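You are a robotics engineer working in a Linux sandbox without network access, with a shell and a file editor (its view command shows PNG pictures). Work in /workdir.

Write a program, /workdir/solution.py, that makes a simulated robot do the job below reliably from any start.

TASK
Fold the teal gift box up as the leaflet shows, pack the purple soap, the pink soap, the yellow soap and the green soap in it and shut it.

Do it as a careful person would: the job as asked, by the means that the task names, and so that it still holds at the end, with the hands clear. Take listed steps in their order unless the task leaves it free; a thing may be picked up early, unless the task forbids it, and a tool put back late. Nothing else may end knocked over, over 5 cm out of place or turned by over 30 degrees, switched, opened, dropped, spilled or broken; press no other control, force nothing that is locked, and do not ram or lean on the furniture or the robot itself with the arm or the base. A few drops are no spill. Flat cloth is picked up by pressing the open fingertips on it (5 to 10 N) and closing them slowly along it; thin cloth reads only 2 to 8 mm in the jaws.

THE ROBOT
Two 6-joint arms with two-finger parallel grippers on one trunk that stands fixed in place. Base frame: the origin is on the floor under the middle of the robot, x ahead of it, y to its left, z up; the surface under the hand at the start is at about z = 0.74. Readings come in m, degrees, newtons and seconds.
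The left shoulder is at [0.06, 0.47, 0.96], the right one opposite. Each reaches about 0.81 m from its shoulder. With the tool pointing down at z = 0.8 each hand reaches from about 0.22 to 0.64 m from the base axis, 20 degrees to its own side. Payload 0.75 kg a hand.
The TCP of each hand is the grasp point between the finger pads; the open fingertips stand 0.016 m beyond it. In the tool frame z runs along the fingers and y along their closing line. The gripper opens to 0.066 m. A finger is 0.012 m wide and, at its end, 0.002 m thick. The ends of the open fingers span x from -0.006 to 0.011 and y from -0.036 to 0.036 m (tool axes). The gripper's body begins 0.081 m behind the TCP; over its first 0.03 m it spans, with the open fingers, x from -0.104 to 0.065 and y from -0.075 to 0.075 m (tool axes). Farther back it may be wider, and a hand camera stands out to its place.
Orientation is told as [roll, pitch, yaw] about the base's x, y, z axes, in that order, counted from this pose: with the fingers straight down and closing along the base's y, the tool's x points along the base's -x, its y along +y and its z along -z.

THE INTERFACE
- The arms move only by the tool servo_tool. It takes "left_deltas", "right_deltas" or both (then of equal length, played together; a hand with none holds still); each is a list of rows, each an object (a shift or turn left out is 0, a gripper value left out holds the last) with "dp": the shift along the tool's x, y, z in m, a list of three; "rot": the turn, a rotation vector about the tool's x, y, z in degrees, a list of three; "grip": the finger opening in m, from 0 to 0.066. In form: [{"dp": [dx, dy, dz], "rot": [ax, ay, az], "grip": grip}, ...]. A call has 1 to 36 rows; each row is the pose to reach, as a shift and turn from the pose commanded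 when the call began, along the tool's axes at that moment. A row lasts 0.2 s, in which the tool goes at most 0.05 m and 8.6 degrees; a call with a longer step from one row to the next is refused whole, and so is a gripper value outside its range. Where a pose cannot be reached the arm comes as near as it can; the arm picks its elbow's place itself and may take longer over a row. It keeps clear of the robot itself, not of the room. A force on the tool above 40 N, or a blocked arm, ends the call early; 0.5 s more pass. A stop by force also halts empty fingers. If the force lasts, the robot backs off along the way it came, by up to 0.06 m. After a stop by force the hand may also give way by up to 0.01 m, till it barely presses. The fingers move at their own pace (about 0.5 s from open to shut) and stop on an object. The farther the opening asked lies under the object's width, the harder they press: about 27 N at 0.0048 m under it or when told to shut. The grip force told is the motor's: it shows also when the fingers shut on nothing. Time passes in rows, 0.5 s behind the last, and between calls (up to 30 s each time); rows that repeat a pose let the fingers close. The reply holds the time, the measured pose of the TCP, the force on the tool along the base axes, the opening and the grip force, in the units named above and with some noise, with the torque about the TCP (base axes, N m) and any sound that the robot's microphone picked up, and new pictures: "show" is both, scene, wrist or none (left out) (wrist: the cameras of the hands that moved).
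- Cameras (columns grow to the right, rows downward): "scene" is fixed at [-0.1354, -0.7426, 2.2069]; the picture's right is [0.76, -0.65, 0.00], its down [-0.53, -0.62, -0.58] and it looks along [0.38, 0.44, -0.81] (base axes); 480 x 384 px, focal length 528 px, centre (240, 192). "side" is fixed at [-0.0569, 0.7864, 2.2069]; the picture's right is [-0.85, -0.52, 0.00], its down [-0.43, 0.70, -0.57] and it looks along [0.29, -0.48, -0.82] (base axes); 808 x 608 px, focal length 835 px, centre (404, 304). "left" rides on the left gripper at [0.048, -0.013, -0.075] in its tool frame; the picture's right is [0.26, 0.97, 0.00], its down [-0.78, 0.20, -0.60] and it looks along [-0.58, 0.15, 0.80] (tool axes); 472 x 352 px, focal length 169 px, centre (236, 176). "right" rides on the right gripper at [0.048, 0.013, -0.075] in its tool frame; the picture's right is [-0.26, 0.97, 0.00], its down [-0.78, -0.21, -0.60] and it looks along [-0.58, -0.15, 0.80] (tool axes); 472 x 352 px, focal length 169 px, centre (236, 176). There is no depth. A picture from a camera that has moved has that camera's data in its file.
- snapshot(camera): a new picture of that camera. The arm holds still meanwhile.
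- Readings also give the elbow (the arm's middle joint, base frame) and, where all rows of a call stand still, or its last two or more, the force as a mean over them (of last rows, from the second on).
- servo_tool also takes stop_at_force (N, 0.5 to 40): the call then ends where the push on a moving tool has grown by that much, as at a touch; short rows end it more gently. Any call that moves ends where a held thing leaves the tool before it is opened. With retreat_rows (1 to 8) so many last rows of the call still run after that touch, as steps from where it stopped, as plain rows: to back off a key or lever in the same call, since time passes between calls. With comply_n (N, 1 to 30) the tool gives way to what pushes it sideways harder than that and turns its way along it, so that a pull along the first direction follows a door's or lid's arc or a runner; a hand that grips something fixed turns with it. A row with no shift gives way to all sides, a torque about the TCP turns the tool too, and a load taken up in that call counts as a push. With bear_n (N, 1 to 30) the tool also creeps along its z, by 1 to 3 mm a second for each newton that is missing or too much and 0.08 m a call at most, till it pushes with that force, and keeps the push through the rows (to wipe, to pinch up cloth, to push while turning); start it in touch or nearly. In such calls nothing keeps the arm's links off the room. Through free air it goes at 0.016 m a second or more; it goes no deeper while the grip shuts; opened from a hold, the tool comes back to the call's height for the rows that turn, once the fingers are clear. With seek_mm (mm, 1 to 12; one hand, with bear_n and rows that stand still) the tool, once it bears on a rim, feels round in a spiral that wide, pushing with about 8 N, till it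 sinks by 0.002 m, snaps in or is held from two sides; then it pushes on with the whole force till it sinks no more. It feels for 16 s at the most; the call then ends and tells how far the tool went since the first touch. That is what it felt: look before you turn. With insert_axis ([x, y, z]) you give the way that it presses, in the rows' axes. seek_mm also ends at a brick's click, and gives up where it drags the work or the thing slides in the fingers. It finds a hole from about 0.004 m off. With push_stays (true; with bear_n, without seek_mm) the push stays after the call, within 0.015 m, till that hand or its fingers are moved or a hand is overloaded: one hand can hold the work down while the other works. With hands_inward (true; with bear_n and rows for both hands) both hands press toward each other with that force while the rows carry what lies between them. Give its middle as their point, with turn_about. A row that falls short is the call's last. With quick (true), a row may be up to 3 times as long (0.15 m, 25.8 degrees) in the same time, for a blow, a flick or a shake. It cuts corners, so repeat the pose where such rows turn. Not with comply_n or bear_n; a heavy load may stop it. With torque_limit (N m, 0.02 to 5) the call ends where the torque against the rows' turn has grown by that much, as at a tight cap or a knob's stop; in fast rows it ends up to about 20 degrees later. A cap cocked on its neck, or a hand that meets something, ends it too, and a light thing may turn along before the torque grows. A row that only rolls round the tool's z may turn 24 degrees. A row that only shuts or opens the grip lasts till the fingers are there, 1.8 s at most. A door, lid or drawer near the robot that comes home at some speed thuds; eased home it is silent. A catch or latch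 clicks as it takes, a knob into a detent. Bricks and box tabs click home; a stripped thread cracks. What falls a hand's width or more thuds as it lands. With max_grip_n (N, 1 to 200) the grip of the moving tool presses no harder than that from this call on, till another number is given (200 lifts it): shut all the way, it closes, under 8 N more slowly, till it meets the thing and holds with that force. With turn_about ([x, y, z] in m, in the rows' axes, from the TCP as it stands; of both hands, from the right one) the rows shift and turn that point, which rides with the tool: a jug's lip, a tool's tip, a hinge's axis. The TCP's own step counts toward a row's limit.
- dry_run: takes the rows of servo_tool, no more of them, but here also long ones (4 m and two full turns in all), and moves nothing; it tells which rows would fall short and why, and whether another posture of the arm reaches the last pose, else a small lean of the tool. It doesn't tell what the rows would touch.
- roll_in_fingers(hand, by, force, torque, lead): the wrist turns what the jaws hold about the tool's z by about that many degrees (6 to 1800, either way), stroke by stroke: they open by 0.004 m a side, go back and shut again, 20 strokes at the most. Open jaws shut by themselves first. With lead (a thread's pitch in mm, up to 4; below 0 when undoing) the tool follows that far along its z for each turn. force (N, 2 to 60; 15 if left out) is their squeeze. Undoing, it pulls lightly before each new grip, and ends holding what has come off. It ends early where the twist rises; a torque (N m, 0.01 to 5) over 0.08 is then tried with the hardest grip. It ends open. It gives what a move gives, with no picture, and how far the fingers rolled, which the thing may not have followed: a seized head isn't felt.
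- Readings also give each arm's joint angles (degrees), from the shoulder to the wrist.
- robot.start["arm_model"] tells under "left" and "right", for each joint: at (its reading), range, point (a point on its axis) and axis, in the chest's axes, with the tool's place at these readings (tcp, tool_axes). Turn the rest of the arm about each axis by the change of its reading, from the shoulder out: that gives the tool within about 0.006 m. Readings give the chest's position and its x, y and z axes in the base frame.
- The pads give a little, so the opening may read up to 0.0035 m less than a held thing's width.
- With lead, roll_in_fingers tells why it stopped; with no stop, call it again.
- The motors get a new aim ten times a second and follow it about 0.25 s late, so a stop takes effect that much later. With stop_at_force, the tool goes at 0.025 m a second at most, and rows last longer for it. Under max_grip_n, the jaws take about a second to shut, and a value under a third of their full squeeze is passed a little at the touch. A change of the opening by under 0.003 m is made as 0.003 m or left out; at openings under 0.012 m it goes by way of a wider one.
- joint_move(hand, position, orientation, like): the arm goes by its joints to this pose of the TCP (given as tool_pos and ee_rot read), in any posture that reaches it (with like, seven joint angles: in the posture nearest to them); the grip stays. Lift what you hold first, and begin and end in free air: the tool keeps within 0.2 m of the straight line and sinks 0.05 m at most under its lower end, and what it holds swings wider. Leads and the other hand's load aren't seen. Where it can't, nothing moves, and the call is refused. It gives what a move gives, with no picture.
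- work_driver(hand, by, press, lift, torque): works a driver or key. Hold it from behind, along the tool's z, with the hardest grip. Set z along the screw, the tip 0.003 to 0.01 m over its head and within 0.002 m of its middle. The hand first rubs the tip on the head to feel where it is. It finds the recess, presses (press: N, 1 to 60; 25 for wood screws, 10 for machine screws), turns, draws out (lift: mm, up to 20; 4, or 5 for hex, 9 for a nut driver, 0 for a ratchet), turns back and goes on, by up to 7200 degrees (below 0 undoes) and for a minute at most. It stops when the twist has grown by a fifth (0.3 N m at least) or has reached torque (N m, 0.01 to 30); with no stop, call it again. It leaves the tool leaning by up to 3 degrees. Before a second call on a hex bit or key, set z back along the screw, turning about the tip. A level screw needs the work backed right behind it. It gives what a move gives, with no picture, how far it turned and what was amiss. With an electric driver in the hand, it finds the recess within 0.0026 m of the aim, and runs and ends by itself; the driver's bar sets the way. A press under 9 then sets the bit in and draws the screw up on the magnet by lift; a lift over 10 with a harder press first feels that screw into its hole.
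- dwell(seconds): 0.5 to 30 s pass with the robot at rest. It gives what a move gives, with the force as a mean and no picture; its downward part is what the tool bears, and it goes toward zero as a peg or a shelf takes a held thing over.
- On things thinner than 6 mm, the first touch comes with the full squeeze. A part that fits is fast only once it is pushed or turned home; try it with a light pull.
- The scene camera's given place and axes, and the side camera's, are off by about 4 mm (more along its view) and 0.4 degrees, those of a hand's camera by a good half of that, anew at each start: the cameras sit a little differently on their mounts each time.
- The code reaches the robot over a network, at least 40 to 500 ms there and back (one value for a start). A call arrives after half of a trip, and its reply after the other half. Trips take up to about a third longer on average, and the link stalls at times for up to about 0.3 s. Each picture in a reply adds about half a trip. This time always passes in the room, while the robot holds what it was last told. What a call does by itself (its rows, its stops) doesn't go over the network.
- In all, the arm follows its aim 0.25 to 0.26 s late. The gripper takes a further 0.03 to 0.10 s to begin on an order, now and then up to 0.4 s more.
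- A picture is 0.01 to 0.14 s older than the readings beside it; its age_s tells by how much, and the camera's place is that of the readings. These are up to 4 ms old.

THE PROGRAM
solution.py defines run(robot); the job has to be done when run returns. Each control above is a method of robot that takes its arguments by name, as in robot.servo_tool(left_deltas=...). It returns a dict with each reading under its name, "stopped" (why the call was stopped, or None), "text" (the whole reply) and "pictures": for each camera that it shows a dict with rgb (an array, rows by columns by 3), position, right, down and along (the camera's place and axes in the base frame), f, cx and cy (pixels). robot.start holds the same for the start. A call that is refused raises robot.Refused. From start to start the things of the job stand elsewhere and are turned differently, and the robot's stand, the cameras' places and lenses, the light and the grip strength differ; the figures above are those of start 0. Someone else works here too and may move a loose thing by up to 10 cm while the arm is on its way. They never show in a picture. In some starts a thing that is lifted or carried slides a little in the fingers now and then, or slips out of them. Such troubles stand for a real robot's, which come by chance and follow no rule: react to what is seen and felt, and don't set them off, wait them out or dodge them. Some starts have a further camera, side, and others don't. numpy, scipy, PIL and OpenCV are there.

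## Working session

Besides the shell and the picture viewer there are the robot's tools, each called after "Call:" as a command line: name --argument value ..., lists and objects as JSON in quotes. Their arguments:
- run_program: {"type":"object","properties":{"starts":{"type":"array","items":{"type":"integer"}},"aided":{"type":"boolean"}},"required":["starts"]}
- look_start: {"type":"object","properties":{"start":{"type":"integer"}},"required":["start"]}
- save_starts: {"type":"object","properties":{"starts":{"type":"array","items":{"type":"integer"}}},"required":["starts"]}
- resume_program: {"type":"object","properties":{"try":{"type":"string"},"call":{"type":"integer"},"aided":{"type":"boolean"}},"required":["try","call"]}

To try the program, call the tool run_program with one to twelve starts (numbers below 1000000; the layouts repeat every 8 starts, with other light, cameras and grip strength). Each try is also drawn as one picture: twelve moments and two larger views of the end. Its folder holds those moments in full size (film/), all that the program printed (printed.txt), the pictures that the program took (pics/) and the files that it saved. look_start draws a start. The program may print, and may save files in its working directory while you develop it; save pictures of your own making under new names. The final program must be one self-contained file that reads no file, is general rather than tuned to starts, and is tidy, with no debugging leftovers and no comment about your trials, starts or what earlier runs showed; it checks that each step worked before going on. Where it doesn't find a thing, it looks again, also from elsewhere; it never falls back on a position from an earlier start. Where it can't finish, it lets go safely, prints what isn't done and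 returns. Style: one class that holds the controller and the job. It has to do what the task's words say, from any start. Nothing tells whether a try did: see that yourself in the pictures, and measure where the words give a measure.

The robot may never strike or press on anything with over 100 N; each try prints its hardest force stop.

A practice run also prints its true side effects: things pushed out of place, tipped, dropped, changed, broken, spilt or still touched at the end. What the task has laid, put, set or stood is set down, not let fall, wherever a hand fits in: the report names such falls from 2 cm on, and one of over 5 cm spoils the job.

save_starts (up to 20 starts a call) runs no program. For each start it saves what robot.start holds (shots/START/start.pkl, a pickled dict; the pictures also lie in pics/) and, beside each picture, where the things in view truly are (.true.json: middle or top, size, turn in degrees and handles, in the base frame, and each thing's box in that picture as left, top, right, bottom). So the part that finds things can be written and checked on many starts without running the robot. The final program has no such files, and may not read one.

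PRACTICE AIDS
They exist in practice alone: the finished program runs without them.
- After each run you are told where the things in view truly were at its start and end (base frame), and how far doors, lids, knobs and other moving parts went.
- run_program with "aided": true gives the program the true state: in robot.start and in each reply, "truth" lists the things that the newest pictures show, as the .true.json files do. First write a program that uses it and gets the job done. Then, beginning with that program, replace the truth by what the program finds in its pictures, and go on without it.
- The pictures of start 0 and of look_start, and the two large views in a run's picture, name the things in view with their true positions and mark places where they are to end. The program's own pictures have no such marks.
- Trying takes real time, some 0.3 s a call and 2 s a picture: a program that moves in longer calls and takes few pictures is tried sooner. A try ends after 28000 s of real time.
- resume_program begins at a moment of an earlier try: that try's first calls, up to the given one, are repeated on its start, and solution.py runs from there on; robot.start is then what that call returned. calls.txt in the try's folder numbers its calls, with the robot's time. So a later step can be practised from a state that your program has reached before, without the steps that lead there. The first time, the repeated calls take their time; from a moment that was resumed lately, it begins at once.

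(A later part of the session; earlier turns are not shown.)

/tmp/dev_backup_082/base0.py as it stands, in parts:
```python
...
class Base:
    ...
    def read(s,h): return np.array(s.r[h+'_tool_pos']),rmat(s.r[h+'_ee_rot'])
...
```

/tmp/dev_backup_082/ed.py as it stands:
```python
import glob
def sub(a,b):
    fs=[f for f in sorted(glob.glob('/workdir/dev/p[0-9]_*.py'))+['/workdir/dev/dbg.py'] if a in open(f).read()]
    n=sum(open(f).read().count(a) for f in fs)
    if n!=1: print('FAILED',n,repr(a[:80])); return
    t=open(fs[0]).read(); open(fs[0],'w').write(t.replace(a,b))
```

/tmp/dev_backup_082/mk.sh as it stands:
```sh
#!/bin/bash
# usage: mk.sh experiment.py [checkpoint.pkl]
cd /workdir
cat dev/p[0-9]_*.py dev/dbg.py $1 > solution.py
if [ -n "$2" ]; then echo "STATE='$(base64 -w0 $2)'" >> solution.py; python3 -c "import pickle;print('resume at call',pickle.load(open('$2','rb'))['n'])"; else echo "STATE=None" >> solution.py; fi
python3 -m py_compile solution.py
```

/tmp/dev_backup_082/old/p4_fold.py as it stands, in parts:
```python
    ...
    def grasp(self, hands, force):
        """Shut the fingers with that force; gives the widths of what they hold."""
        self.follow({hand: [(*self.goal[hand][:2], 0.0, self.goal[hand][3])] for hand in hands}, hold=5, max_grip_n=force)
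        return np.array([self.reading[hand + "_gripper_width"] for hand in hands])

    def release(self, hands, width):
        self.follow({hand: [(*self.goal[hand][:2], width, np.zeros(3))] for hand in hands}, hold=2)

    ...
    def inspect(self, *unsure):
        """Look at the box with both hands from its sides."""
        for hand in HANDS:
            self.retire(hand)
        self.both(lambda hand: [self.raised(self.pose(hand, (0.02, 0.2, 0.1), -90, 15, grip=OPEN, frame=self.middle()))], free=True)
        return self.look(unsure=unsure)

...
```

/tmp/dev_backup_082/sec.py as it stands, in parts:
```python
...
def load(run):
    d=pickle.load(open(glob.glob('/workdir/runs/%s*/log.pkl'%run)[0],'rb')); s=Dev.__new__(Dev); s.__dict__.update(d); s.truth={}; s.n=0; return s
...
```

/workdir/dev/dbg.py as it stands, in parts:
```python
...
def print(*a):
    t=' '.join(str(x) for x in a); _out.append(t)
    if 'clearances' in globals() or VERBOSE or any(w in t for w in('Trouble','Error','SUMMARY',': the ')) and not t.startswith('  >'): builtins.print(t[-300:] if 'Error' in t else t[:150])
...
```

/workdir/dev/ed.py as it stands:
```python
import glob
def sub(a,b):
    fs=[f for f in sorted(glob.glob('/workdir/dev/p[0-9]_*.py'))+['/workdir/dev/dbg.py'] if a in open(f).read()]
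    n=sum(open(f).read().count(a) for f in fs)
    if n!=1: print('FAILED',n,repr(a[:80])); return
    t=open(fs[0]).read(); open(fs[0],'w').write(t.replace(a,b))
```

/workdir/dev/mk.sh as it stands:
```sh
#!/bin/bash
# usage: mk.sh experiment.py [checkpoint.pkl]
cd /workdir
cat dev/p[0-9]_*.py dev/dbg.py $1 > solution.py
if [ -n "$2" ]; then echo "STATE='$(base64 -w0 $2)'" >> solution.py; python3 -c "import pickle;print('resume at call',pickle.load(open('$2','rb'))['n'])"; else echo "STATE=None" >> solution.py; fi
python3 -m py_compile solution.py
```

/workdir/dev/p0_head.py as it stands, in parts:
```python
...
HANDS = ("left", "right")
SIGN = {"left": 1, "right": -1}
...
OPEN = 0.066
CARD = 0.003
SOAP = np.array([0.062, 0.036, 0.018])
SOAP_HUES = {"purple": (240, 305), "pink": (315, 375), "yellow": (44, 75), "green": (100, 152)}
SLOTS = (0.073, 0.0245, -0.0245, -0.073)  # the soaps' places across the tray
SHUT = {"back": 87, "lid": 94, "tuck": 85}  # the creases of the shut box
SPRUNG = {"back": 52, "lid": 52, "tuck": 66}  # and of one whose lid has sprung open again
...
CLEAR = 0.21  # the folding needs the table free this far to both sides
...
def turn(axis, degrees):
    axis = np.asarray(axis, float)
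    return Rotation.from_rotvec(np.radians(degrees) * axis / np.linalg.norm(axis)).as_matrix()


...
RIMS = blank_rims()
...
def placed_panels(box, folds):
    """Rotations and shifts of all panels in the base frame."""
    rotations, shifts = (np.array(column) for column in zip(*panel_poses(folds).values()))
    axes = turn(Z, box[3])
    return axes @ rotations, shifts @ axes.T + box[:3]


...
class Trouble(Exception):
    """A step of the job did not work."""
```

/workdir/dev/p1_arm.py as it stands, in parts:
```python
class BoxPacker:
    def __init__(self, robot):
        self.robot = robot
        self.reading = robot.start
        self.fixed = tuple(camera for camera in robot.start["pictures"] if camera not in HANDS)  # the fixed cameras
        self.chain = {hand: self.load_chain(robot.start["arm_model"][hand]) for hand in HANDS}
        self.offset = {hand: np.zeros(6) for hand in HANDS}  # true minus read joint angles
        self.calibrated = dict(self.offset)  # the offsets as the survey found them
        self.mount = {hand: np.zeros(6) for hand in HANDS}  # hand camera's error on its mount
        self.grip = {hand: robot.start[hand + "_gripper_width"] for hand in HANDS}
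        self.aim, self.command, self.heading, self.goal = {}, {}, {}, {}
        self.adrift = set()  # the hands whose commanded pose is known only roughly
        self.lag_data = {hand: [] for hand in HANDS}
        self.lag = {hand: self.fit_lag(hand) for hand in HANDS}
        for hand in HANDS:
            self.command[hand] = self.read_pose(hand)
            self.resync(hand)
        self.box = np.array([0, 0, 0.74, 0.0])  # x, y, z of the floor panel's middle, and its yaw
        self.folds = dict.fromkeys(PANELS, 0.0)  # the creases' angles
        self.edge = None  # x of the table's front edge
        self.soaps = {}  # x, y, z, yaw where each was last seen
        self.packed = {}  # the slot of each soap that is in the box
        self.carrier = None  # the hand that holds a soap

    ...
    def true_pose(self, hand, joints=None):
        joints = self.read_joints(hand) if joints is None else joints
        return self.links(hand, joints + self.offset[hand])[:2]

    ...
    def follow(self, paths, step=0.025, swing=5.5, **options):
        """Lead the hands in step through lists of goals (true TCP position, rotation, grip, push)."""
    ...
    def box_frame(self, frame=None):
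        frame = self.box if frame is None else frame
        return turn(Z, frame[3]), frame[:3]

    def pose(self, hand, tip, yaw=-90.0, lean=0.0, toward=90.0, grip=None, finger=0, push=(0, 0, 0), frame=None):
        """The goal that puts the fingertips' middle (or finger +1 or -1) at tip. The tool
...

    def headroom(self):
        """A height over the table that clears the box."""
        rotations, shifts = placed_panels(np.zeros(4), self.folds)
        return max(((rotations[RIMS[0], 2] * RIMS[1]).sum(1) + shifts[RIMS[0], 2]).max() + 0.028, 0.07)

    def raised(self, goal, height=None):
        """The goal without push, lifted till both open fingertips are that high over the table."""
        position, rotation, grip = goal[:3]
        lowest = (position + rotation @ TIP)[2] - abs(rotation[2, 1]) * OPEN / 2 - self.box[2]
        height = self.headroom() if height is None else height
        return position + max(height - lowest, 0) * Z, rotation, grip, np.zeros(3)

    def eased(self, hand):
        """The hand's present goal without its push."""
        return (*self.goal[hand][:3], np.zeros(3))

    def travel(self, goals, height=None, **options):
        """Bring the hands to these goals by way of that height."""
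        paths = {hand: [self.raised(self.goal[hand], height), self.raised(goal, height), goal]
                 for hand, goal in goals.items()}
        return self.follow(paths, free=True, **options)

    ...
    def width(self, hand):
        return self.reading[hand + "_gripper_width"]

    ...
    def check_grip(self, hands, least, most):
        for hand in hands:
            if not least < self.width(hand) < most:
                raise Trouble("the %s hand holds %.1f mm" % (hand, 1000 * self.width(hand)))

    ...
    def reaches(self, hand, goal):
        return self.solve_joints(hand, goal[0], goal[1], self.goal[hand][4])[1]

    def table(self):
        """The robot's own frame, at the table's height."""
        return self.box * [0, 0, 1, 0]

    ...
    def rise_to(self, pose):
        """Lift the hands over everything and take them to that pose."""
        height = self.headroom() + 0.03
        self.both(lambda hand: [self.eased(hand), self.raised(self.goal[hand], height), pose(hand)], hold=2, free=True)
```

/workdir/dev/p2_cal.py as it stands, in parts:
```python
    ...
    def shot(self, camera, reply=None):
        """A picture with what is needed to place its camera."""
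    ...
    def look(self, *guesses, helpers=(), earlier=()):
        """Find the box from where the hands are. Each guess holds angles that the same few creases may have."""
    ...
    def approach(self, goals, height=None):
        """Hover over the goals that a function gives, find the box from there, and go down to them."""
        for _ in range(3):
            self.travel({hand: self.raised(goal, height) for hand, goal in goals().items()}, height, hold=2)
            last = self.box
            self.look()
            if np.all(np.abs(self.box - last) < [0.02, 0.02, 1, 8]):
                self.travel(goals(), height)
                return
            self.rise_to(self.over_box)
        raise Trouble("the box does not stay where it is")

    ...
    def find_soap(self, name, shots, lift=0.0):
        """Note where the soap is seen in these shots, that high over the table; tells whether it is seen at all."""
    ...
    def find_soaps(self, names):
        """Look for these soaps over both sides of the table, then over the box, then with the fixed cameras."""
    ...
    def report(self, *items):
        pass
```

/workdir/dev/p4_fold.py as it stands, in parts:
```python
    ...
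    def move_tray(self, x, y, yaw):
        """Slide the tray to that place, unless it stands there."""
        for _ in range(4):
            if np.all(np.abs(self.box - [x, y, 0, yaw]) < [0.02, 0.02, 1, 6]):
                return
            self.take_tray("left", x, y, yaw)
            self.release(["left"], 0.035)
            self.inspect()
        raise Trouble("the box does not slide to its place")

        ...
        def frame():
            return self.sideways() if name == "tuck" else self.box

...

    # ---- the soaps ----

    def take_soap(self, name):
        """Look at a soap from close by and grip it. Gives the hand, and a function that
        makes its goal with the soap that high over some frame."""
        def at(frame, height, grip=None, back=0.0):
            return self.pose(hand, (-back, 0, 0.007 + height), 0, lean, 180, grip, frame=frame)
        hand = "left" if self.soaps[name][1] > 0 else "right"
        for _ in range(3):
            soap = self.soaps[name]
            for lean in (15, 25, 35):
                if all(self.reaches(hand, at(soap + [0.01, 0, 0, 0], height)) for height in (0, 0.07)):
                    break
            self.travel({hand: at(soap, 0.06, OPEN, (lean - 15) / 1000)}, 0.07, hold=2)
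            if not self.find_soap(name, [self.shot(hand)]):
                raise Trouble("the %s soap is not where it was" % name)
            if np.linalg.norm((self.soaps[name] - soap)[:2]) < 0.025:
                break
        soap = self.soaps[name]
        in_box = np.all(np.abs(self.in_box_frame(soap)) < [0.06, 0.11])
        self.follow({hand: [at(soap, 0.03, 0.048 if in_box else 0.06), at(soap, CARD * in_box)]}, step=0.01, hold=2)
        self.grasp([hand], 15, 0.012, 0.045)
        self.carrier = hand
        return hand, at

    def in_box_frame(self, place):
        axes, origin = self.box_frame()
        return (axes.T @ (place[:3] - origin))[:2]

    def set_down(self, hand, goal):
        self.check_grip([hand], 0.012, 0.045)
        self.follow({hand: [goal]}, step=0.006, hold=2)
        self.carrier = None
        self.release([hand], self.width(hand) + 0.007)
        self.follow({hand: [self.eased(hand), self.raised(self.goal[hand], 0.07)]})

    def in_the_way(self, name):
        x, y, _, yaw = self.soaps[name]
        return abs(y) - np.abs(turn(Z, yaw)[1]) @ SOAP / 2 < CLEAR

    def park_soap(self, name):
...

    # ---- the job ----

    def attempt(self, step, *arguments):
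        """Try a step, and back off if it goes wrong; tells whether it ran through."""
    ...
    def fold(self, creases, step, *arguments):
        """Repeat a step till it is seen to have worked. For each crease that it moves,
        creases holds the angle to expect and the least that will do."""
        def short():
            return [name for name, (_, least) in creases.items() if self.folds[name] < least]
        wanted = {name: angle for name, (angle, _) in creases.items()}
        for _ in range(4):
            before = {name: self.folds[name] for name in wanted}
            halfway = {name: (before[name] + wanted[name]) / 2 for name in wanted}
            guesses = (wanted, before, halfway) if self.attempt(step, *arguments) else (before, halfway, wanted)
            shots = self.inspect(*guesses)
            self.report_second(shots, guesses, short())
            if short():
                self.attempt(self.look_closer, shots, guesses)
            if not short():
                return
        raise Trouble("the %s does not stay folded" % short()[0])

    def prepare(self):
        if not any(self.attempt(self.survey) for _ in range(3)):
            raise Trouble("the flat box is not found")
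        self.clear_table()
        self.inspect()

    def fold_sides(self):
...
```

```bash
cd /workdir; sed -n '/== ck 7/,$p' runs/090_start37/out.txt | cut -c1-220; echo ------; sed -n '/== ck 7/,/== ck 8/p' runs/090_start34/out.txt | cut -c1-200
```

```text
== ck 7 call 338 t 783.4
341 app:take_tray a0.97 mv [-5  3 -1] err [ 0.6  3.4 -0.2] 
348 ins:move_tray a0.97 mv [0 1 0] err [-0.1 -0.1  0.2] 
354 purple 0.63 [ 0.399   0.297   0.7404 -9.75  ] err [ 5 -2 -2]
359 pac:attempt a0.96 mv [ 0 -1  0] err [ 0.4 -0.7  0.4] 
364 packed | back=45 lbe=86 lid=0 | ([0.354, 0.009, 0.741], 0.0, 0) | err L [-1  0 -3] R [-1 -1 -3] Ft -0.3 -0.2
367 ins:pack a0.97 mv [-1  2  0] err [-0.7 -0.4  0.1] 
367 purple 0.61 [0.3515 0.0721 0.7404 7.5   ] err [ 1 -1  6]
367 in box purple [-0.0005 -0.0033]
369 pink 0.66 [ 0.58    0.261   0.7404 23.25  ] err [ 3 -5 -1]
374 pac:attempt a0.96 mv [1 0 0] err [ 0.1 -0.4  0.1] 
379 packed |  | ([0.354, 0.009, 0.741], 0.0, 0) | err L [-1  1 -3] R [-1 -2 -3] Ft -0.4 -0.4
382 ins:pack a0.93 mv [0 0 0] err [ 0.1  0.  -0. ] 
382 pink 0.60 [0.355  0.028  0.7404 0.    ] err [ 1 -2  0]
382 in box pink [0.0023 0.0007]
384 yellow 0.65 [ 0.314  -0.2495  0.7404  0.    ] err [2 1 0]
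389 pac:attempt a0.96 mv [1 0 0] err [1.3 0.3 0.2] 
394 packed |  | ([0.354, 0.007, 0.741], 1.0, 0) | err L [-1  2  1] R [ 0 -1 -3] Ft -0.7 -0.1
397 ins:pack a0.85 mv [-2 -3  0] err [-0.2 -0.2  0.1] 
397 yellow 0.62 [ 0.3518 -0.0697  0.7405  0.75  ] err [2 3 1]
397 in box yellow [-0.0003  0.0026]
399 green 0.49 [ 0.588  -0.1745  0.7405  7.5   ] err [ -6 -14   2]
401 green 0.63 [ 0.595  -0.1595  0.7405  6.    ] err [1 1 1]
406 pac:attempt a0.81 mv [-70  39 -33] err [-3.2  1.3  1. ] 
  > 407 right hand would fall short: row 10, 11, 12, 13, 14, 15, 16 (row 10: the arm would meet the robot's body; short by 0.007 m and 1.0 degrees; no clear posture rea
  > 408 right hand would fall short: row 11, 12, 13, 14, 15, 16 (row 11: the arm would meet the robot's body; short by 0.018 m and 3.0 degrees; no clear posture reaches
  > 409 right hand would fall short: row 11, 12, 13, 14, 15, 16 (row 11: the arm would meet the robot's body; short by 0.013 m and 2.0 degrees; no clear posture reaches
  > 410 right hand would fall short: row 11, 12, 13, 14, 15, 16 (row 11: the arm would meet the robot's body; short by 0.009 m and 1.0 degrees; no clear posture reaches
  > 411 right hand out of reach, approached as far as the arm can: row 12 (row 12: the arm would meet the robot's body; short by 0.018 m and 3.0 degrees)
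pack soap: the arm was led out of reach
  > 412 right hand would fall short: row 1, 2, 3, 4 (row 1: the arm would meet the robot's body; short by 0.004 m and 0.0 degrees; no clear posture reaches the last pos
  > 413 right hand would fall short: row 3, 4 (row 3: the arm would meet the robot's body; short by 0.011 m and 0.0 degrees; no clear posture reaches the last pose from
  > 414 right hand out of reach, approached as far as the arm can: row 3 (row 3: the arm would meet the robot's body; short by 0.011 m and 0.0 degrees)
  > 416 every row is in reach
  > 419 right hand would fall short: row 1, 2, 3, 4, 5, 6 (row 1: the arm would meet the robot's body; short by 0.005 m and 0.0 degrees; another posture of the arm reac
  > 420 every row is in reach
  > 422 every row is in reach
425 ins:pack a0.84 mv [7 9 1] err [-0.9  2.6  0.9] 
425 green 0.59 [  0.241   -0.1175   0.7405 -28.5   ] err [-1  0 -2]
425 in box green [ 0.0483 -0.1395]
  > 426 every row is in reach
428 green 0.60 [  0.246   -0.117    0.7405 -24.75  ] err [4 0 2]
  > 429 right hand would fall short: row 7, 8, 9 (row 7: the arm would meet the robot's body; short by 0.006 m and 0.0 degrees; no clear posture reaches the last pose f
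  > 430 every row is in reach
  > 432 every row is in reach
  > 434 right hand would fall short: row 4, 5, 6, 7, 8, 9 (row 4: the arm would meet the robot's body; short by 0.017 m and 2.0 degrees; no clear posture reaches the la
  > 435 right hand would fall short: row 4, 5, 6, 7, 8, 9 (row 4: the arm would meet the robot's body; short by 0.013 m and 1.0 degrees; no clear posture reaches the la
  > 436 right hand would fall short: row 4, 5, 6, 7, 8, 9 (row 4: the arm would meet the robot's body; short by 0.009 m and 1.0 degrees; no clear posture reaches the la
  > 437 right hand would fall short: row 4, 5, 6, 7, 8, 9 (row 4: the arm would meet the robot's body; short by 0.006 m and 1.0 degrees; no clear posture reaches the la
  > 438 right hand out of reach, approached as far as the arm can: row 5 (row 5: the arm would meet the robot's body; short by 0.016 m and 2.0 degrees)
pack soap: the arm was led out of reach
  > 439 right hand would fall short: row 1, 2, 3, 4 (row 1: the arm would meet the robot's body; short by 0.013 m and 1.0 degrees; no clear posture reaches the last pos
  > 440 right hand would fall short: row 3, 4 (row 3: the arm would meet the robot's body; short by 0.004 m and 0.0 degrees; no clear posture reaches the last pose from
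  > 441 right hand would fall short: row 3, 4 (row 3: the arm would meet the robot's body; short by 0.004 m and 0.0 degrees; no clear posture reaches the last pose from
  > 442 right hand out of reach, approached as far as the arm can: row 3 (row 3: the arm would meet the robot's body; short by 0.004 m and 0.0 degrees)
  > 444 right hand out of reach, approached as far as the arm can: row 1 (row 1: the arm would meet the robot's body; short by 0.003 m and 0.0 degrees)
  > 444 heard: thud
  > 446 right hand would fall short: row 2 (row 2: the arm would meet the robot's body; short by 0.005 m and 0.0 degrees; another posture of the arm reaches the last po
  > 447 every row is in reach
  > 449 every row is in reach
452 ins:pack a0.82 mv [2 0 0] err [ 0.7 -0.3  1.3] 
452 green 0.01 [  0.246   -0.117    0.7405 -24.75  ] 
455 green 0.20 [  0.246   -0.117    0.7405 -24.75  ] 
458 green 0.01 [  0.246   -0.117    0.7405 -24.75  ] 
461 green 0.04 [  0.246   -0.117    0.7405 -24.75  ] 
464 green 0.06 [  0.246   -0.117    0.7405 -24.75  ] 
Trouble the green soap is not seen
SUMMARY done 7 calls 464 back=47 front=89 inner=95 lbe=86 lfe=90 ls=89 lw=97 lid=1 rbe=85 rfe=90 rs=89 rw=96 top=84 tuck=60
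------
== ck 7 call 366 t 852.5
369 app:take_tray a0.98 mv [ 1 -1  0] err [-0.4 -0.9 -0.7] 
376 ins:move_tray a0.95 mv [0 0 0] err [-0.1  0.4 -0.1] 
382 purple 0.64 [  0.427    0.2535   0.7396 -35.25  ] err [ 1 -2 -1]
387 pac:attempt a0.97 mv [1 0 0] err [ 1.1  0.4 -0.1] 
392 packed | back=46 lbe=86 lid=0 top=83 | ([0.352, 0.005, 0.741], -1.0, 0) | err L [-1 -1 -1] R [-1 -1 -5] Ft -0.2 -0.4
395 ins:pack a0.96 mv [-1  3  0] err [1.2 0.  0. ] 
395 purple 0.60 [0.3573 0.0773 0.7396 0.    ] err [2 1 0]
395 in box purple [-0.0007  0.0011]
397 pink 0.67 [ 0.5885  0.2705  0.7396 25.5   ] err [ 2 -1  0]
402 pac:attempt a0.98 mv [0 0 0] err [ 0.9  0.2 -0. ] 
407 packed |  | ([0.352, 0.005, 0.741], -1.0, 0) | err L [ 0  0 -1] R [-2 -1 -3] Ft -0.3 0.0
410 ins:pack a0.95 mv [-1  0  0] err [ 0.2 -0.  -0.2] 
410 pink 0.60 [ 0.3575  0.0308  0.7396 -3.    ] err [ 0  1 -2]
410 in box pink [0.001  0.0032]
412 yellow 0.66 [ 0.3145 -0.2515  0.7396 -0.75  ] err [ 3  1 -1]
417 pac:attempt a0.96 mv [1 0 0] err [0.8 0.  0.1] 
422 packed |  | ([0.351, -0.001, 0.741], 0.0, 0) | err L [-2  2  3] R [ 0 -2 -3] Ft -0.1 -0.4
425 ins:pack a0.87 mv [-2 -6  0] err [ 0.6  0.3 -0.1] 
425 yellow 0.62 [ 0.354  -0.0732  0.7397 -6.75  ] err [ 0  2 -7]
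425 in box yellow [-0.0004  0.0023]
427 green 0.63 [ 0.477  -0.249   0.7397  0.    ] err [1 0 1]
432 pac:attempt a0.87 mv [2 0 0] err [ 2.1 -0.1  0.1] 
437 packed |  | ([0.351, -0.001, 0.741], 0.0, 0) | err L [ 0  2 -3] R [ 0  0 -2] Ft -0.2 -0.2
440 ins:pack a0.86 mv [-3  0  0] err [-0.6  0.1 -0.1] 
440 green 0.56 [ 0.355  -0.026   0.7397  0.    ] err [0 1 0]
440 in box green [0.0013 0.0013]
== ck 8 call 440 t 1010.0
```

View /workdir/runs/090_start37/film.png

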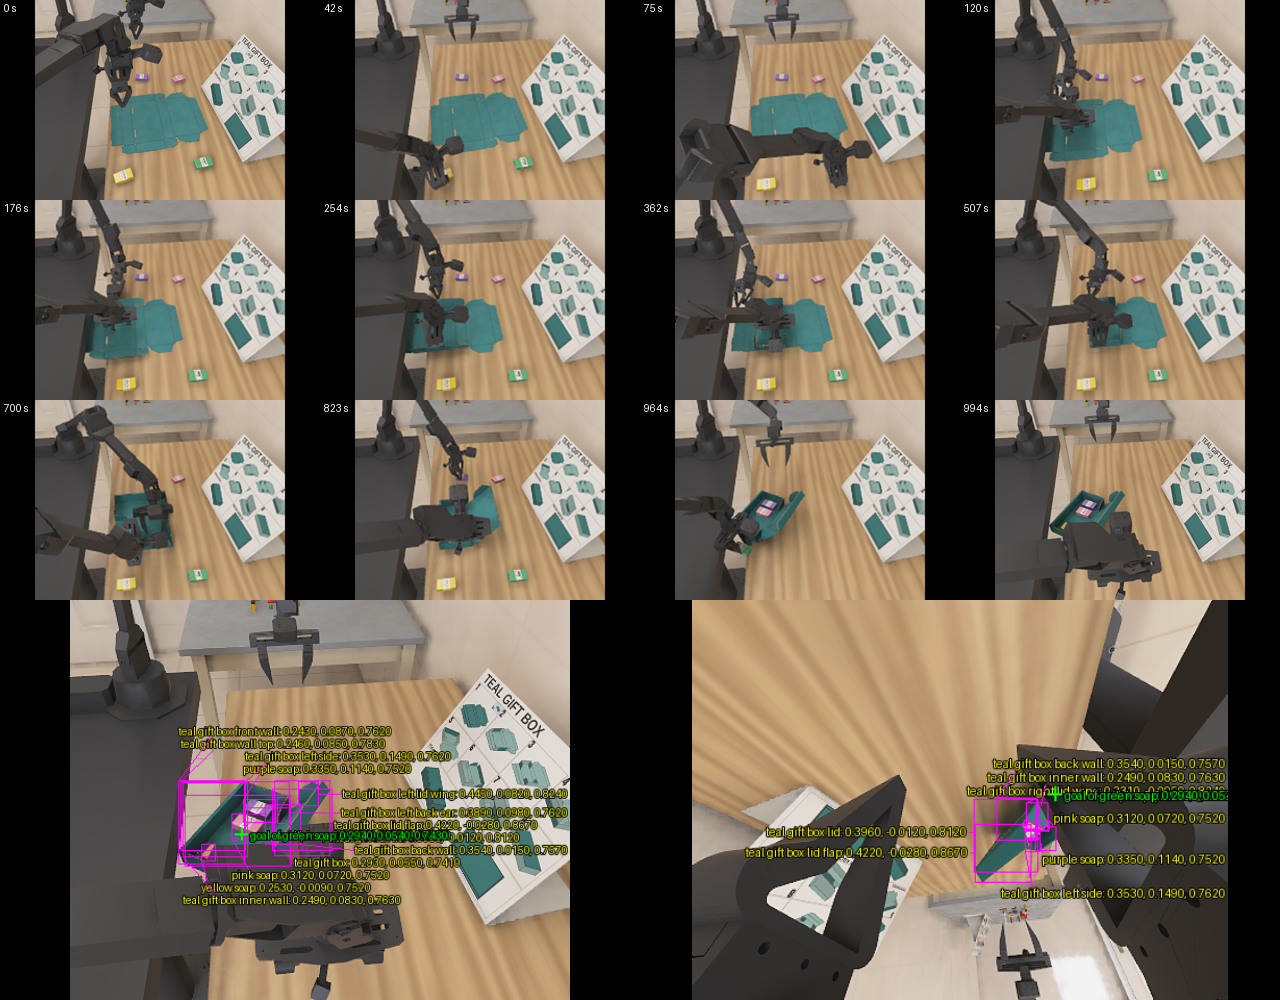

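```bash
cd /workdir; python3 - <<'E'
import pickle,numpy as np
d=pickle.load(open('runs/090_start37/log.pkl','rb'))
for e in d['log']:
    if 396<=e['n']<=416:
        r=e['r']; T={t['name']:t for t in r.get('truth') or []}
        b=T.get('teal gift box'); g=T.get('green soap')
        print(e['n'],r.get('t'),r.get('right_tool_pos'),r.get('right_ee_rot'),r.get('right_gripper_width'),'box',b and (b['centre'],b['yaw']),'green',g and (g['centre'],g['yaw']))
E
```

```text
396 None None None None box ([0.354, 0.007, 0.741], -89.0) green ([0.557, -0.241, 0.749], -90.0)
397 None None None None box ([0.354, 0.007, 0.741], -89.0) green ([0.557, -0.241, 0.749], -90.0)
398 915.5 [0.5484, -0.2386, 0.824] [5.2, -14.5, -4.2] 0.066 box ([0.354, 0.007, 0.741], -89.0) green ([0.592, -0.17, 0.749], -86.0)
399 None None None None box ([0.354, 0.007, 0.741], -89.0) green ([0.6, -0.154, 0.749], -85.0)
400 918.1 [0.5873, -0.1682, 0.8236] [5.4, -14.4, 0.8] 0.066 box ([0.354, 0.007, 0.741], -89.0) green ([0.6, -0.154, 0.749], -85.0)
401 None None None None box ([0.354, 0.007, 0.741], -89.0) green ([0.6, -0.154, 0.749], -85.0)
402 920.9 [0.5969, -0.1534, 0.767] [5.3, -15.0, -0.8] 0.0588 box ([0.354, 0.007, 0.741], -89.0) green ([0.6, -0.154, 0.749], -85.0)
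403 923.9 [0.5966, -0.1534, 0.7665] [5.3, -14.9, -0.7] 0.0352 box ([0.354, 0.007, 0.741], -89.0) green ([0.6, -0.152, 0.749], -84.0)
404 928.8 [0.3522, -0.2058, 0.7896] [4.0, -13.9, -7.6] 0.0352 box ([0.287, 0.045, 0.741], -124.0) green ([0.358, -0.204, 0.773], -90.0)
405 None None None None box ([0.287, 0.045, 0.741], -124.0) green ([0.358, -0.204, 0.773], -90.0)
406 None None None None box ([0.287, 0.045, 0.741], -124.0) green ([0.358, -0.204, 0.773], -90.0)
407 None None None None box ([0.287, 0.045, 0.741], -124.0) green ([0.358, -0.204, 0.773], -90.0)
408 None None None None box ([0.287, 0.045, 0.741], -124.0) green ([0.357, -0.204, 0.773], -90.0)
409 None None None None box ([0.287, 0.045, 0.741], -124.0) green ([0.357, -0.204, 0.773], -90.0)
410 None None None None box ([0.287, 0.045, 0.741], -124.0) green ([0.357, -0.204, 0.773], -90.0)
411 933.3 [0.2335, -0.1096, 0.7884] [2.2, -12.0, -34.6] 0.0352 box ([0.287, 0.045, 0.741], -124.0) green ([0.242, -0.109, 0.773], -117.0)
412 None None None None box ([0.287, 0.045, 0.741], -124.0) green ([0.242, -0.109, 0.773], -117.0)
413 None None None None box ([0.287, 0.045, 0.741], -124.0) green ([0.242, -0.109, 0.773], -117.0)
414 935.4 [0.2389, -0.112, 0.7677] [1.5, -12.4, -34.6] 0.0352 box ([0.287, 0.045, 0.741], -124.0) green ([0.248, -0.111, 0.752], -117.0)
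415 936.8 [0.239, -0.1118, 0.7677] [1.6, -12.4, -34.6] 0.0352 box ([0.287, 0.045, 0.741], -124.0) green ([0.248, -0.111, 0.752], -117.0)
416 None None None None box ([0.287, 0.045, 0.741], -124.0) green ([0.248, -0.111, 0.752], -117.0)
```

```bash
cd /workdir; cat dev/dry.py | head -80; cat dev/e24.py
```

```text
# runs solution.py against a perfect kinematic robot, with the collision model
import sys; src=open('/workdir/solution.py').read(); exec(src); exec(open('/workdir/dev/geo.py').read())
class R:
    Refused=KeyError
    dry=True; start={}; t=0
    def reply(r):
        s=r.s; d=dict(s.reading,stopped=None,text='',truth=[],pictures={c:dict(rgb=np.zeros((4,4,3)),f=1,cx=0,cy=0,position=X,right=X,down=Y,along=Z) for c in('left','right','side','scene')})
        for h in HANDS:
            p,Rm=s.links(h,s.aim[h])[:2]; d[h+'_tool_pos']=p; d[h+'_ee_rot']=Rotation.from_matrix(Rm@DOWN.T).as_euler('xyz',degrees=True)
            d[h+'_joint angles']=np.insert(s.aim[h],2,0); d[h+'_gripper_width']=s.grip[h]
        return d
    def servo_tool(r,**k):
        for n,rows in k.items():
            if n.endswith('deltas'):
                r.t+=.2*len(rows)/sum(x.endswith('deltas') for x in k)
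                P=np.array([[0,0,0]]+[w['dp'] for w in rows]); Q=Rotation.from_rotvec([[0,0,0]]+[w['rot'] for w in rows],degrees=True)
                a=np.linalg.norm(np.diff(P,axis=0),axis=1).max(); b=np.degrees((Q[:-1].inv()*Q[1:]).magnitude()).max()
                if a>.05 or b>8.6: print('  !! row too long',r.s.n+1,a,b)
        r.t+=1; return r.reply()
    def dwell(r,seconds): r.t+=seconds; return r.reply()
    def dry_run(r,**k): return dict(text='')
    def snapshot(r,camera): return r.reply()
Dev.learn_lag=lambda s,h:None
r=R(); run(r); print('dry: calls',r.s.n,'time',round(r.t))
def main(s):
    if s.dry:
        s.box=np.array([.38,.04,.74,31]); s.edge=.246; s.folds=dict.fromkeys(PANELS,0.); s.packed={}
        s.soaps={n:np.array([*p,.74,a]) for n,p,a in(('purple',(.305,.28),5),('pink',(.61,.29),-33),('yellow',(.30,-.25),-40),('green',(.616,-.274),40))}
        s.find_soaps=lambda n:s.rise_to(s.over_side); s.in_box_frame0=s.in_box_frame
        ps=s.pack_soap
        def pk(n,slot): ps(n,slot); s.soaps[n]=s.box+[.004,slot,0,0]
        pk.__name__='pk'; s.pack_soap=pk
    job(s)
```

```bash
cd /workdir
python3 - <<'E'
import glob,os,cv2,numpy as np
def tiles(d,a,b):
    fs=sorted(glob.glob(d+'/pics/*.png'),key=lambda f:int(os.path.basename(f).split('_')[0]))
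    return [os.path.basename(f) for f in fs if a<=int(os.path.basename(f).split('_')[0])<=b]
print(tiles('runs/089_start34',380,500)); print(tiles('runs/089_start37',370,480))
E
grep -v -E "dry_run" runs/089_start34/calls.txt | sed -n '/^39[0-9] /,/^49[0-9] /p' | awk '{printf "%s:%s:%s ",$1,$2,substr($4,1,2)}'; head -3 runs/089_start34/calls.txt; tail -2 runs/089_start34/calls.txt
```

```text
['380_right.png', '395_left.png', '396_right.png', '398_left.png', '399_right.png', '405_left.png', '406_right.png', '408_left.png', '409_right.png', '413_left.png', '417_left.png', '418_right.png', '425_left.png', '426_right.png', '428_left.png', '439_left.png', '440_right.png', '443_left.png', '447_left.png', '448_right.png', '456_left.png', '457_right.png', '459_right.png', '469_left.png', '470_right.png', '472_right.png', '476_left.png', '477_right.png', '485_left.png', '486_right.png', '488_right.png', '492_left.png', '493_right.png', '500_left.png']
['376_left.png', '377_right.png', '380_left.png', '381_right.png', '387_left.png', '388_right.png', '390_left.png', '391_right.png', '394_left.png', '398_left.png', '399_right.png', '407_left.png', '408_right.png', '410_left.png', '414_left.png', '415_right.png', '423_left.png', '424_right.png', '426_right.png', '436_left.png', '437_right.png', '439_right.png', '443_left.png', '444_right.png', '452_left.png', '453_right.png', '455_right.png', '459_left.png', '460_right.png', '467_left.png', '468_right.png', '471_left.png', '472_right.png', '478_left.png', '479_right.png']
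390:891.7:sn 391:900.0:se 392:900.9:se 393:901.1:sn 394:905.5:se 395:908.5:se 396:911.6:se 397:911.7:sn 398:912.0:sn 399:914.5:se 400:917.3:se 401:920.2:se 402:922.5:se 403:924.1:se 404:929.9:se 405:930.0:sn 406:930.3:sn 407:935.9:se 408:936.1:sn 409:938.9:se 410:941.7:se 411:944.4:se 412:945.8:se 413:947.1:se 414:948.4:se 415:950.3:se 416:951.9:se 417:958.0:se 418:958.2:sn 419:958.4:sn 420:964.1:se 421:964.3:sn 422:966.9:se 423:969.8:se 424:972.0:se 425:972.2:sn 426:972.4:sn 427:974.9:se 428:977.0:se 429:979.8:se 430:981.3:se 431:982.9:se 432:988.6:se 433:988.8:sn 434:989.0:sn 435:994.4:se 436:994.6:sn 437:997.2:se 438:1000.1:se 439:1003.4:se 440:1003.5:sn 441:1003.8:sn 442:1006.2:se 443:1009.1:se 444:1011.9:se 445:1013.6:se 446:1015.2:se 447:1020.9:se 448:1021.1:sn 449:1021.3:sn 450:1024.5:se 451:1024.6:sn 452:1024.8:sn 453:1027.8:se 454:1029.9:se 455:1034.6:se 456:1036.5:se 457:1042.8:se 458:1043.0:sn 459:1043.2:sn 460:1048.5:se 461:1048.7:sn 462:1048.9:sn 463:1052.0:se 464:1053.1:se 465:1058.6:se 466:1060.2:se 467:1061.7:se 468:1063.2:se 469:1065.5:se 470:1065.6:sn 471:1065.8:sn 472:1067.7:se 473:1069.0:se 474:1070.3:se 475:1071.5:se 476:1073.3:se 477:1075.0:se 478:1076.1:se 479:1077.1:se 480:1078.3:se 481:1079.6:se 482:1081.6:se 483:1083.4:se 484:1089.3:se 485:1105.0:dw 486:1106.7:se 487:1106.8:sn 488:1107.0:sn 489:1112.9:se 490:1113.1:sn 1 4.4 s servo_tool
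2 4.6 s snapshot
3 4.8 s snapshot
530 1199.2 s snapshot
531 1199.4 s snapshot
```

```bash
cd /workdir; cat > dev/reach1.py <<'E'
def main(s):
    s.edge=.246; s.rise_to(s.over_box)
    def ok(hand,soap,lean,toward):
        return all(s.reaches(hand,s.pose(hand,(0,0,.007+h),0,lean,toward,None,frame=soap+[.01,0,0,0])) for h in (0,.07))
    for yaw in (-70,-45,-20,0,20,45,70):
        row=[]
        for y in (.13,.2,.27,.34,.41):
            a=max(x for x in np.arange(.4,.8,.01) if x<.401 or any(ok('left',np.array([x,y,.74,yaw]),l,180) for l in (15,25,35)))
            b=max(x for x in np.arange(.4,.8,.01) if x<.401 or any(ok('left',np.array([x,y,.74,yaw]),l,t) for l in (35,45) for t in (160,180,200)))
            row.append('%.2f/%.2f'%(a,b))
        print(yaw,*row)
E
dev/mk.sh dev/reach1.py runs/004_start5/ck_cal.pkl; python3 dev/dry.py
```

```text
resume at call 8
-70 0.62/0.67 0.65/0.70 0.66/0.71 0.67/0.72 0.67/0.71
-45 0.66/0.69 0.69/0.72 0.70/0.74 0.71/0.75 0.71/0.76
-20 0.66/0.68 0.70/0.72 0.72/0.74 0.74/0.76 0.74/0.77
0 0.64/0.68 0.68/0.72 0.72/0.74 0.74/0.76 0.75/0.77
20 0.60/0.66 0.65/0.70 0.69/0.73 0.72/0.76 0.73/0.77
45 0.54/0.59 0.59/0.65 0.64/0.69 0.67/0.72 0.70/0.74
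70 0.51/0.51 0.56/0.58 0.60/0.63 0.63/0.66 0.65/0.69
dry: calls 9 time 3
```

```bash
cd /workdir; cat > dev/mont.py <<'E'
import sys,cv2,numpy as np
t=[]
d=None
for a in sys.argv[1:]:
    if 'start' in a: d=a; continue
    im=cv2.resize(cv2.imread('runs/%s/pics/%s.png'%(d,a)),(354,264)); cv2.putText(im,d[4:]+' '+a,(3,14),0,.45,(255,255,255),1); t.append(im)
while len(t)%4: t.append(t[0]*0)
cv2.imwrite('/tmp/v.png',np.vstack([np.hstack(t[i:i+4]) for i in range(0,len(t),4)]))
E
python3 dev/mont.py 089_start34 413_left 417_left 425_left 428_left 443_left 447_left 457_right 459_right 469_left 472_right 477_right 486_right 089_start37 424_right 426_right 437_right 439_right
```

```text
(no output)
```

View /tmp/v.png

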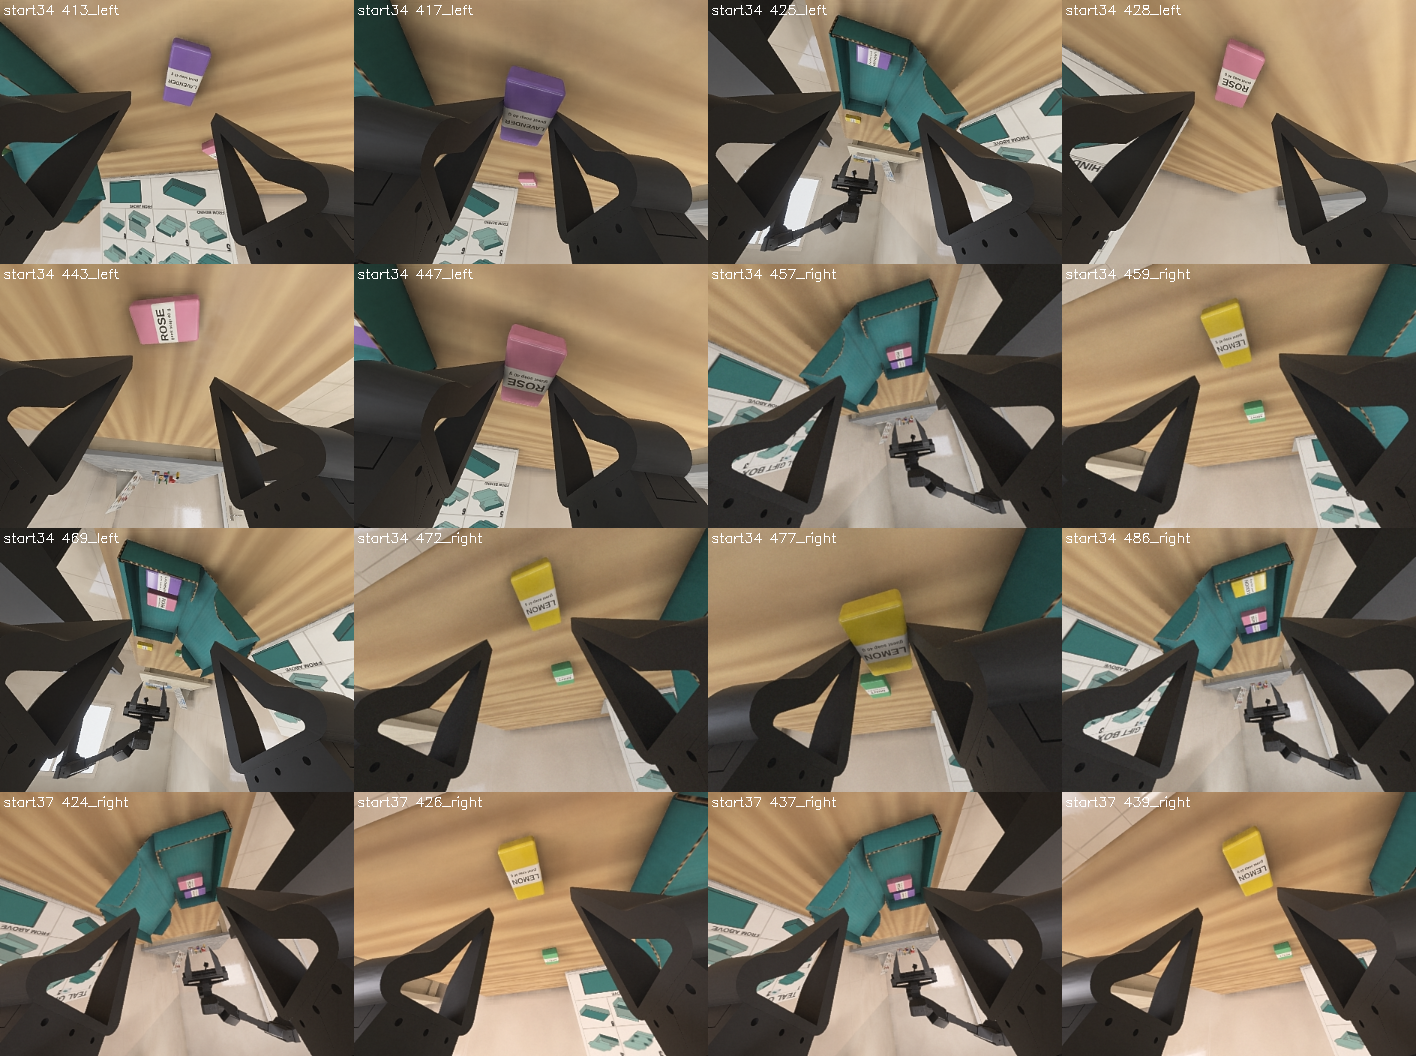

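```bash
cd /workdir/dev; cp -r ../dev/p4_fold.py old/p4_089.py; python3 - <<'E'
from ed import sub
t=open('p4_fold.py').read()
a=t.index('    # ---- the soaps ----'); b=t.index('    # ---- the job ----')
new='''    # ---- the soaps ----

    def in_box_frame(self, place):
        axes, origin = self.box_frame()
        return (axes.T @ (place[:3] - origin))[:2]

    def in_tray(self, place, margin=0.0):
        return np.all(np.abs(self.in_box_frame(place)) - margin < [0.06, 0.11])

    def by_lid(self, place):
        """Whether a place outside the tray is so near it that a hand there would sweep its raised lid."""
        x, y = self.in_box_frame(place)
        near = abs(y) < np.interp(x, [0.02, 0.06], [0.155, 0.205])
        return near and self.folds["back"] > 20 and not self.in_tray(place)

    def in_the_way(self, name, margin=0.0):
        """Whether a soap reaches by more than the margin into the room that the folding needs."""
        x, y, _, yaw = self.soaps[name]
        return abs(y) - np.abs(turn(Z, yaw)[1]) @ SOAP / 2 < CLEAR - margin

    def take_soap(self, name):
        """Look at a soap from close by and grip it. Gives the hand, and a function that
        makes its goal with the soap that high over some frame."""
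        def at(frame, height, grip=None, back=0.0):
            return self.pose(hand, (-back, 0, 0.007 + height), 0, lean, 180, grip, frame=frame)
        hand = "left" if self.soaps[name][1] > 0 else "right"
        for _ in range(3):
            last = self.soaps[name]
            for lean, skew in GRASPS:
                soap = last + [0, 0, 0, skew]
                if all(self.reaches(hand, at(soap + [0.01, 0, 0, 0], height)) for height in (0, 0.07)):
                    break
            self.travel({hand: at(soap, 0.06, OPEN, (lean - 15) / 1000)}, 0.07, hold=2)
            if not self.find_soap(name, [self.shot(hand)]):
                raise Trouble("the %s soap is not where it was" % name)
            if self.by_lid(self.soaps[name]):
                raise Trouble("the %s soap lies too near the lid" % name)
            moved = (self.soaps[name] - last + 90) % 180 - 90
            if np.all(np.abs(moved) < [0.02, 0.02, 1, 15]):
                break
        soap, inside = soap + moved, self.in_tray(self.soaps[name])
        opening = 0.048 if inside else OPEN if skew else 0.06
        self.follow({hand: [at(soap, 0.03, opening), at(soap, CARD * inside)]}, step=0.01, hold=2)
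        self.grasp([hand], 15, 0.012, 0.045)
        self.carrier = hand
        return hand, at

    def lift_soap(self, hand):
        """Lift the held soap as little as clears the other soaps or, at the tray, its wall; gives the height."""
        height = 0.05 if self.in_tray(self.true_pose(hand)[0], 0.03) else 0.025
        self.follow({hand: [self.raised(self.goal[hand], 0.007 + height)]}, step=0.015)
        return height

    def set_down(self, hand, goal):
        self.check_grip([hand], 0.012, 0.045)
        self.follow({hand: [goal]}, step=0.006, hold=2)
        self.carrier = None
        self.release([hand], self.width(hand) + 0.007)
        self.follow({hand: [self.eased(hand), self.raised(self.goal[hand], 0.07)]})

    def lay_aside(self, name, hand, at):
        """Take the held soap to the nearest free place beside the room that the folding needs."""
        def rank(place):
            taken = (self.by_lid(place) or np.linalg.norm(rims - place[:2], axis=1).min() < 0.06
                     or np.linalg.norm(others - place[:2], axis=1).min() < 0.085)
            return taken, np.linalg.norm(place[:2] - here)
        here, rims = self.true_pose(hand)[0][:2], self.rim_points()[:, :2]
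        others = np.array([place[:2] for other, place in self.soaps.items() if other != name])
        place = min((np.array([x, SIGN[hand] * y, self.box[2], 0]) for x in self.edge + np.arange(0.07, 0.33, 0.02)
                     for y in CLEAR + np.arange(0.04, 0.2, 0.02)), key=rank)
        self.follow({hand: [at(place, self.lift_soap(hand))]}, step=0.015)
        self.set_down(hand, at(place, -0.001))

    def park_soap(self, name):
        """Move a soap out of the way; if the lid is too near it, the tray is first slid aside."""
        if self.by_lid(self.soaps[name]):
            y = self.soaps[name][1]
            self.move_tray(self.edge + 0.105, np.clip(y - np.copysign(0.235, y), -0.12, 0.12), 0)
        self.lay_aside(name, *self.take_soap(name))

    def clear_table(self):
        """Find the soaps and move those that lie in the way."""
        for _ in range(8):
            self.find_soaps(list(SOAP_HUES))
            names = [name for name in SOAP_HUES if self.in_the_way(name)]
            if not names:
                self.inspect()
                return
            self.attempt(self.park_soap, names[0])
        raise Trouble("the soaps cannot be moved out of the way")

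    def carry_in(self, hand, at, slot):
        """Carry the held soap low to the tray's side, lift it over the wall and lay it in that slot."""
        def by_box(y):
            axes, origin = self.box_frame()
            return np.r_[origin + axes @ [0.004, y, CARD], self.box[3]]
        self.lift_soap(hand)
        if not self.in_tray(self.true_pose(hand)[0]):
            self.follow({hand: [at(by_box(SIGN[hand] * 0.21), 0.023)]}, step=0.015, hold=2)
            self.check_grip([hand], 0.012, 0.045)
            last = self.box
            self.look()
            if not self.stands_at(last):
                raise Trouble("the box has moved")
            self.follow({hand: [at(by_box(SIGN[hand] * 0.16), height) for height in (0.023, 0.048)]}, step=0.015)
        self.follow({hand: [at(by_box(slot), 0.048)]}, step=0.015)
        self.set_down(hand, at(by_box(slot), -0.001))
        self.report("packed")

    def pack_soap(self, name, slot):
        """Take a soap to its slot or, where that goes wrong, back to a free place on the table."""
        hand, at = self.take_soap(name)
        try:
            self.carry_in(hand, at, slot)
        except Trouble:
            if self.carrier and self.width(hand) > 0.012:
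                self.lay_aside(name, hand, at)
            raise

    def filled_slots(self):
        """Find every soap; gives the one that lies in each filled slot."""
        def lies_in(soap, slot):
            skew = (soap[3] - self.box[3] + 90) % 180 - 90
            return np.all(np.abs([*(self.in_box_frame(soap) - [0.004, slot]), skew]) < [0.018, 0.013, 25])
        shots = [self.shot(hand) for hand in HANDS]
        outside = [name for name in SOAP_HUES
                   if not (self.find_soap(name, shots, CARD) and self.in_tray(self.soaps[name]))]
        if outside:
            self.find_soaps(outside)
            self.rise_to(self.over_box)
        return {slot: name for slot in SLOTS for name in reversed(SOAP_HUES) if lies_in(self.soaps[name], slot)}

    def pack(self):
        """Lay the soaps in a row, from the tray's middle outward, till all are seen in their slots."""
        for _ in range(15):
            self.move_tray(self.edge + 0.105, 0, 0)
            filled = self.filled_slots()
            self.report("filled", filled)
            name = next((name for name in SOAP_HUES if name not in filled.values()), None)
            if name is None:
                return
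            if self.by_lid(self.soaps[name]):
                self.attempt(self.park_soap, name)
            else:
                free = [slot for slot in SLOTS if slot not in filled]
                self.attempt(self.pack_soap, name, max(free, key=lambda slot: slot * self.soaps[name][1] > 0))
            self.inspect()
        raise Trouble("the %s soap is not in the box" % name)

'''
open('p4_fold.py','w').write(t[:a]+new+t[b:])
sub("SLOTS = (0.073, 0.0245, -0.0245, -0.073)  # the soaps' places across the tray\n",
"SLOTS = (0.0245, -0.0245, 0.073, -0.073)  # the soaps' places across the tray, the inner ones first\n"
"GRASPS = ((15, 0), (25, 0), (35, 0), (35, -25), (35, 25))  # the hand's lean and its turn against a soap, best first\n")
sub("        self.packed = {}  # the slot of each soap that is in the box\n","")
sub('''        rotations, shifts = placed_panels(np.zeros(4), self.folds)
        return max(((rotations[RIMS[0], 2] * RIMS[1]).sum(1) + shifts[RIMS[0], 2]).max() + 0.028, 0.07)
''','''        return max(self.rim_points()[:, 2].max() - self.box[2] + 0.028, 0.07)
''')
sub('''    def headroom(self):
''','''    def stands_at(self, place):
        return np.all(np.abs(self.box - place) < [0.02, 0.02, 1, 6])

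    def rim_points(self):
        """Points round every panel of the box as it stands."""
        rotations, shifts = placed_panels(self.box, self.folds)
        return np.einsum("nij,nj->ni", rotations[RIMS[0]], RIMS[1]) + shifts[RIMS[0]]

    def headroom(self):
''')
sub("if np.all(np.abs(self.box - last) < [0.02, 0.02, 1, 8]):","if self.stands_at(last):")
sub("if np.all(np.abs(self.box - [x, y, 0, yaw]) < [0.02, 0.02, 1, 6]):","if self.stands_at([x, y, 0, yaw]):")
sub('''                self.attempt(self.look_closer, shots, guesses)
            if not short():
''','''                self.attempt(self.look_closer, shots, guesses)
            if any(self.find_soap(name, shots) and self.in_the_way(name, 0.02) for name in SOAP_HUES):
                self.attempt(self.clear_table)
            if not short():
''')
sub('''        self.clear_table()
        self.inspect()
''','''        self.clear_table()
''')
E
cd ..; cat dev/relook.py | head -40
```

```text
# relook.py run [lo hi]: redo the logged looks offline and print the errors
import sys,time; a=sys.argv; sys.argv=['x']; __name__='lg'; exec(open('/workdir/dev/sec.py').read())
s=load(a[1]); lo,hi=(int(a[2]),int(a[3])) if len(a)>3 else (0,9999); S=s.shots; E=[]
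logs={l['n']:l for l in s.log}
for A,B in zip(S,S[1:]):
    if A['camera']=='left' and B['camera']=='right' and B['n']==A['n']+1 and lo<=B['n']<=hi and B['n']+1 in logs:
        at(s,B['n']); true=s.box.copy(); tf=dict(s.folds); nx=logs[B['n']+1]
        s.box=A['box'].copy(); s.folds=dict(A['folds']); s.offset=dict(A['offset'])
        g={n:v for n,v in nx['folds'].items() if v!=s.folds[n]}
        q=iter((A,B)); s.shot=lambda h:next(q); s.rebase=lambda h:None
        t=time.time()
        try: BoxPacker.look(s,g)
        except Trouble as e: print(B['n'],e); continue
        def er(b): e=(b-true)*[1000,1000,1000,1]; e[3]=(e[3]+180)%360-180; return e[[0,1,3]].round(1)
        if np.abs(er(nx['box'])).max()<30: E.append([er(A['box']),er(nx['box']),er(s.box)])
        print(B['n'],'before',er(A['box']),'old',er(nx['box']),'new',er(s.box),'n',s.report_fit[1][0],'sd',(s.report_fit[1][1][[0,1,3]]*[1000,1000,1]).round(1),'%.1fs'%(time.time()-t),' '.join('%s%+.0f'%(ab(n),v-tf[n]) for n,v in s.report_fit[1][2].items() if abs(v-tf[n])>5))
print(np.sqrt((np.array(E)**2).mean(0)))
```

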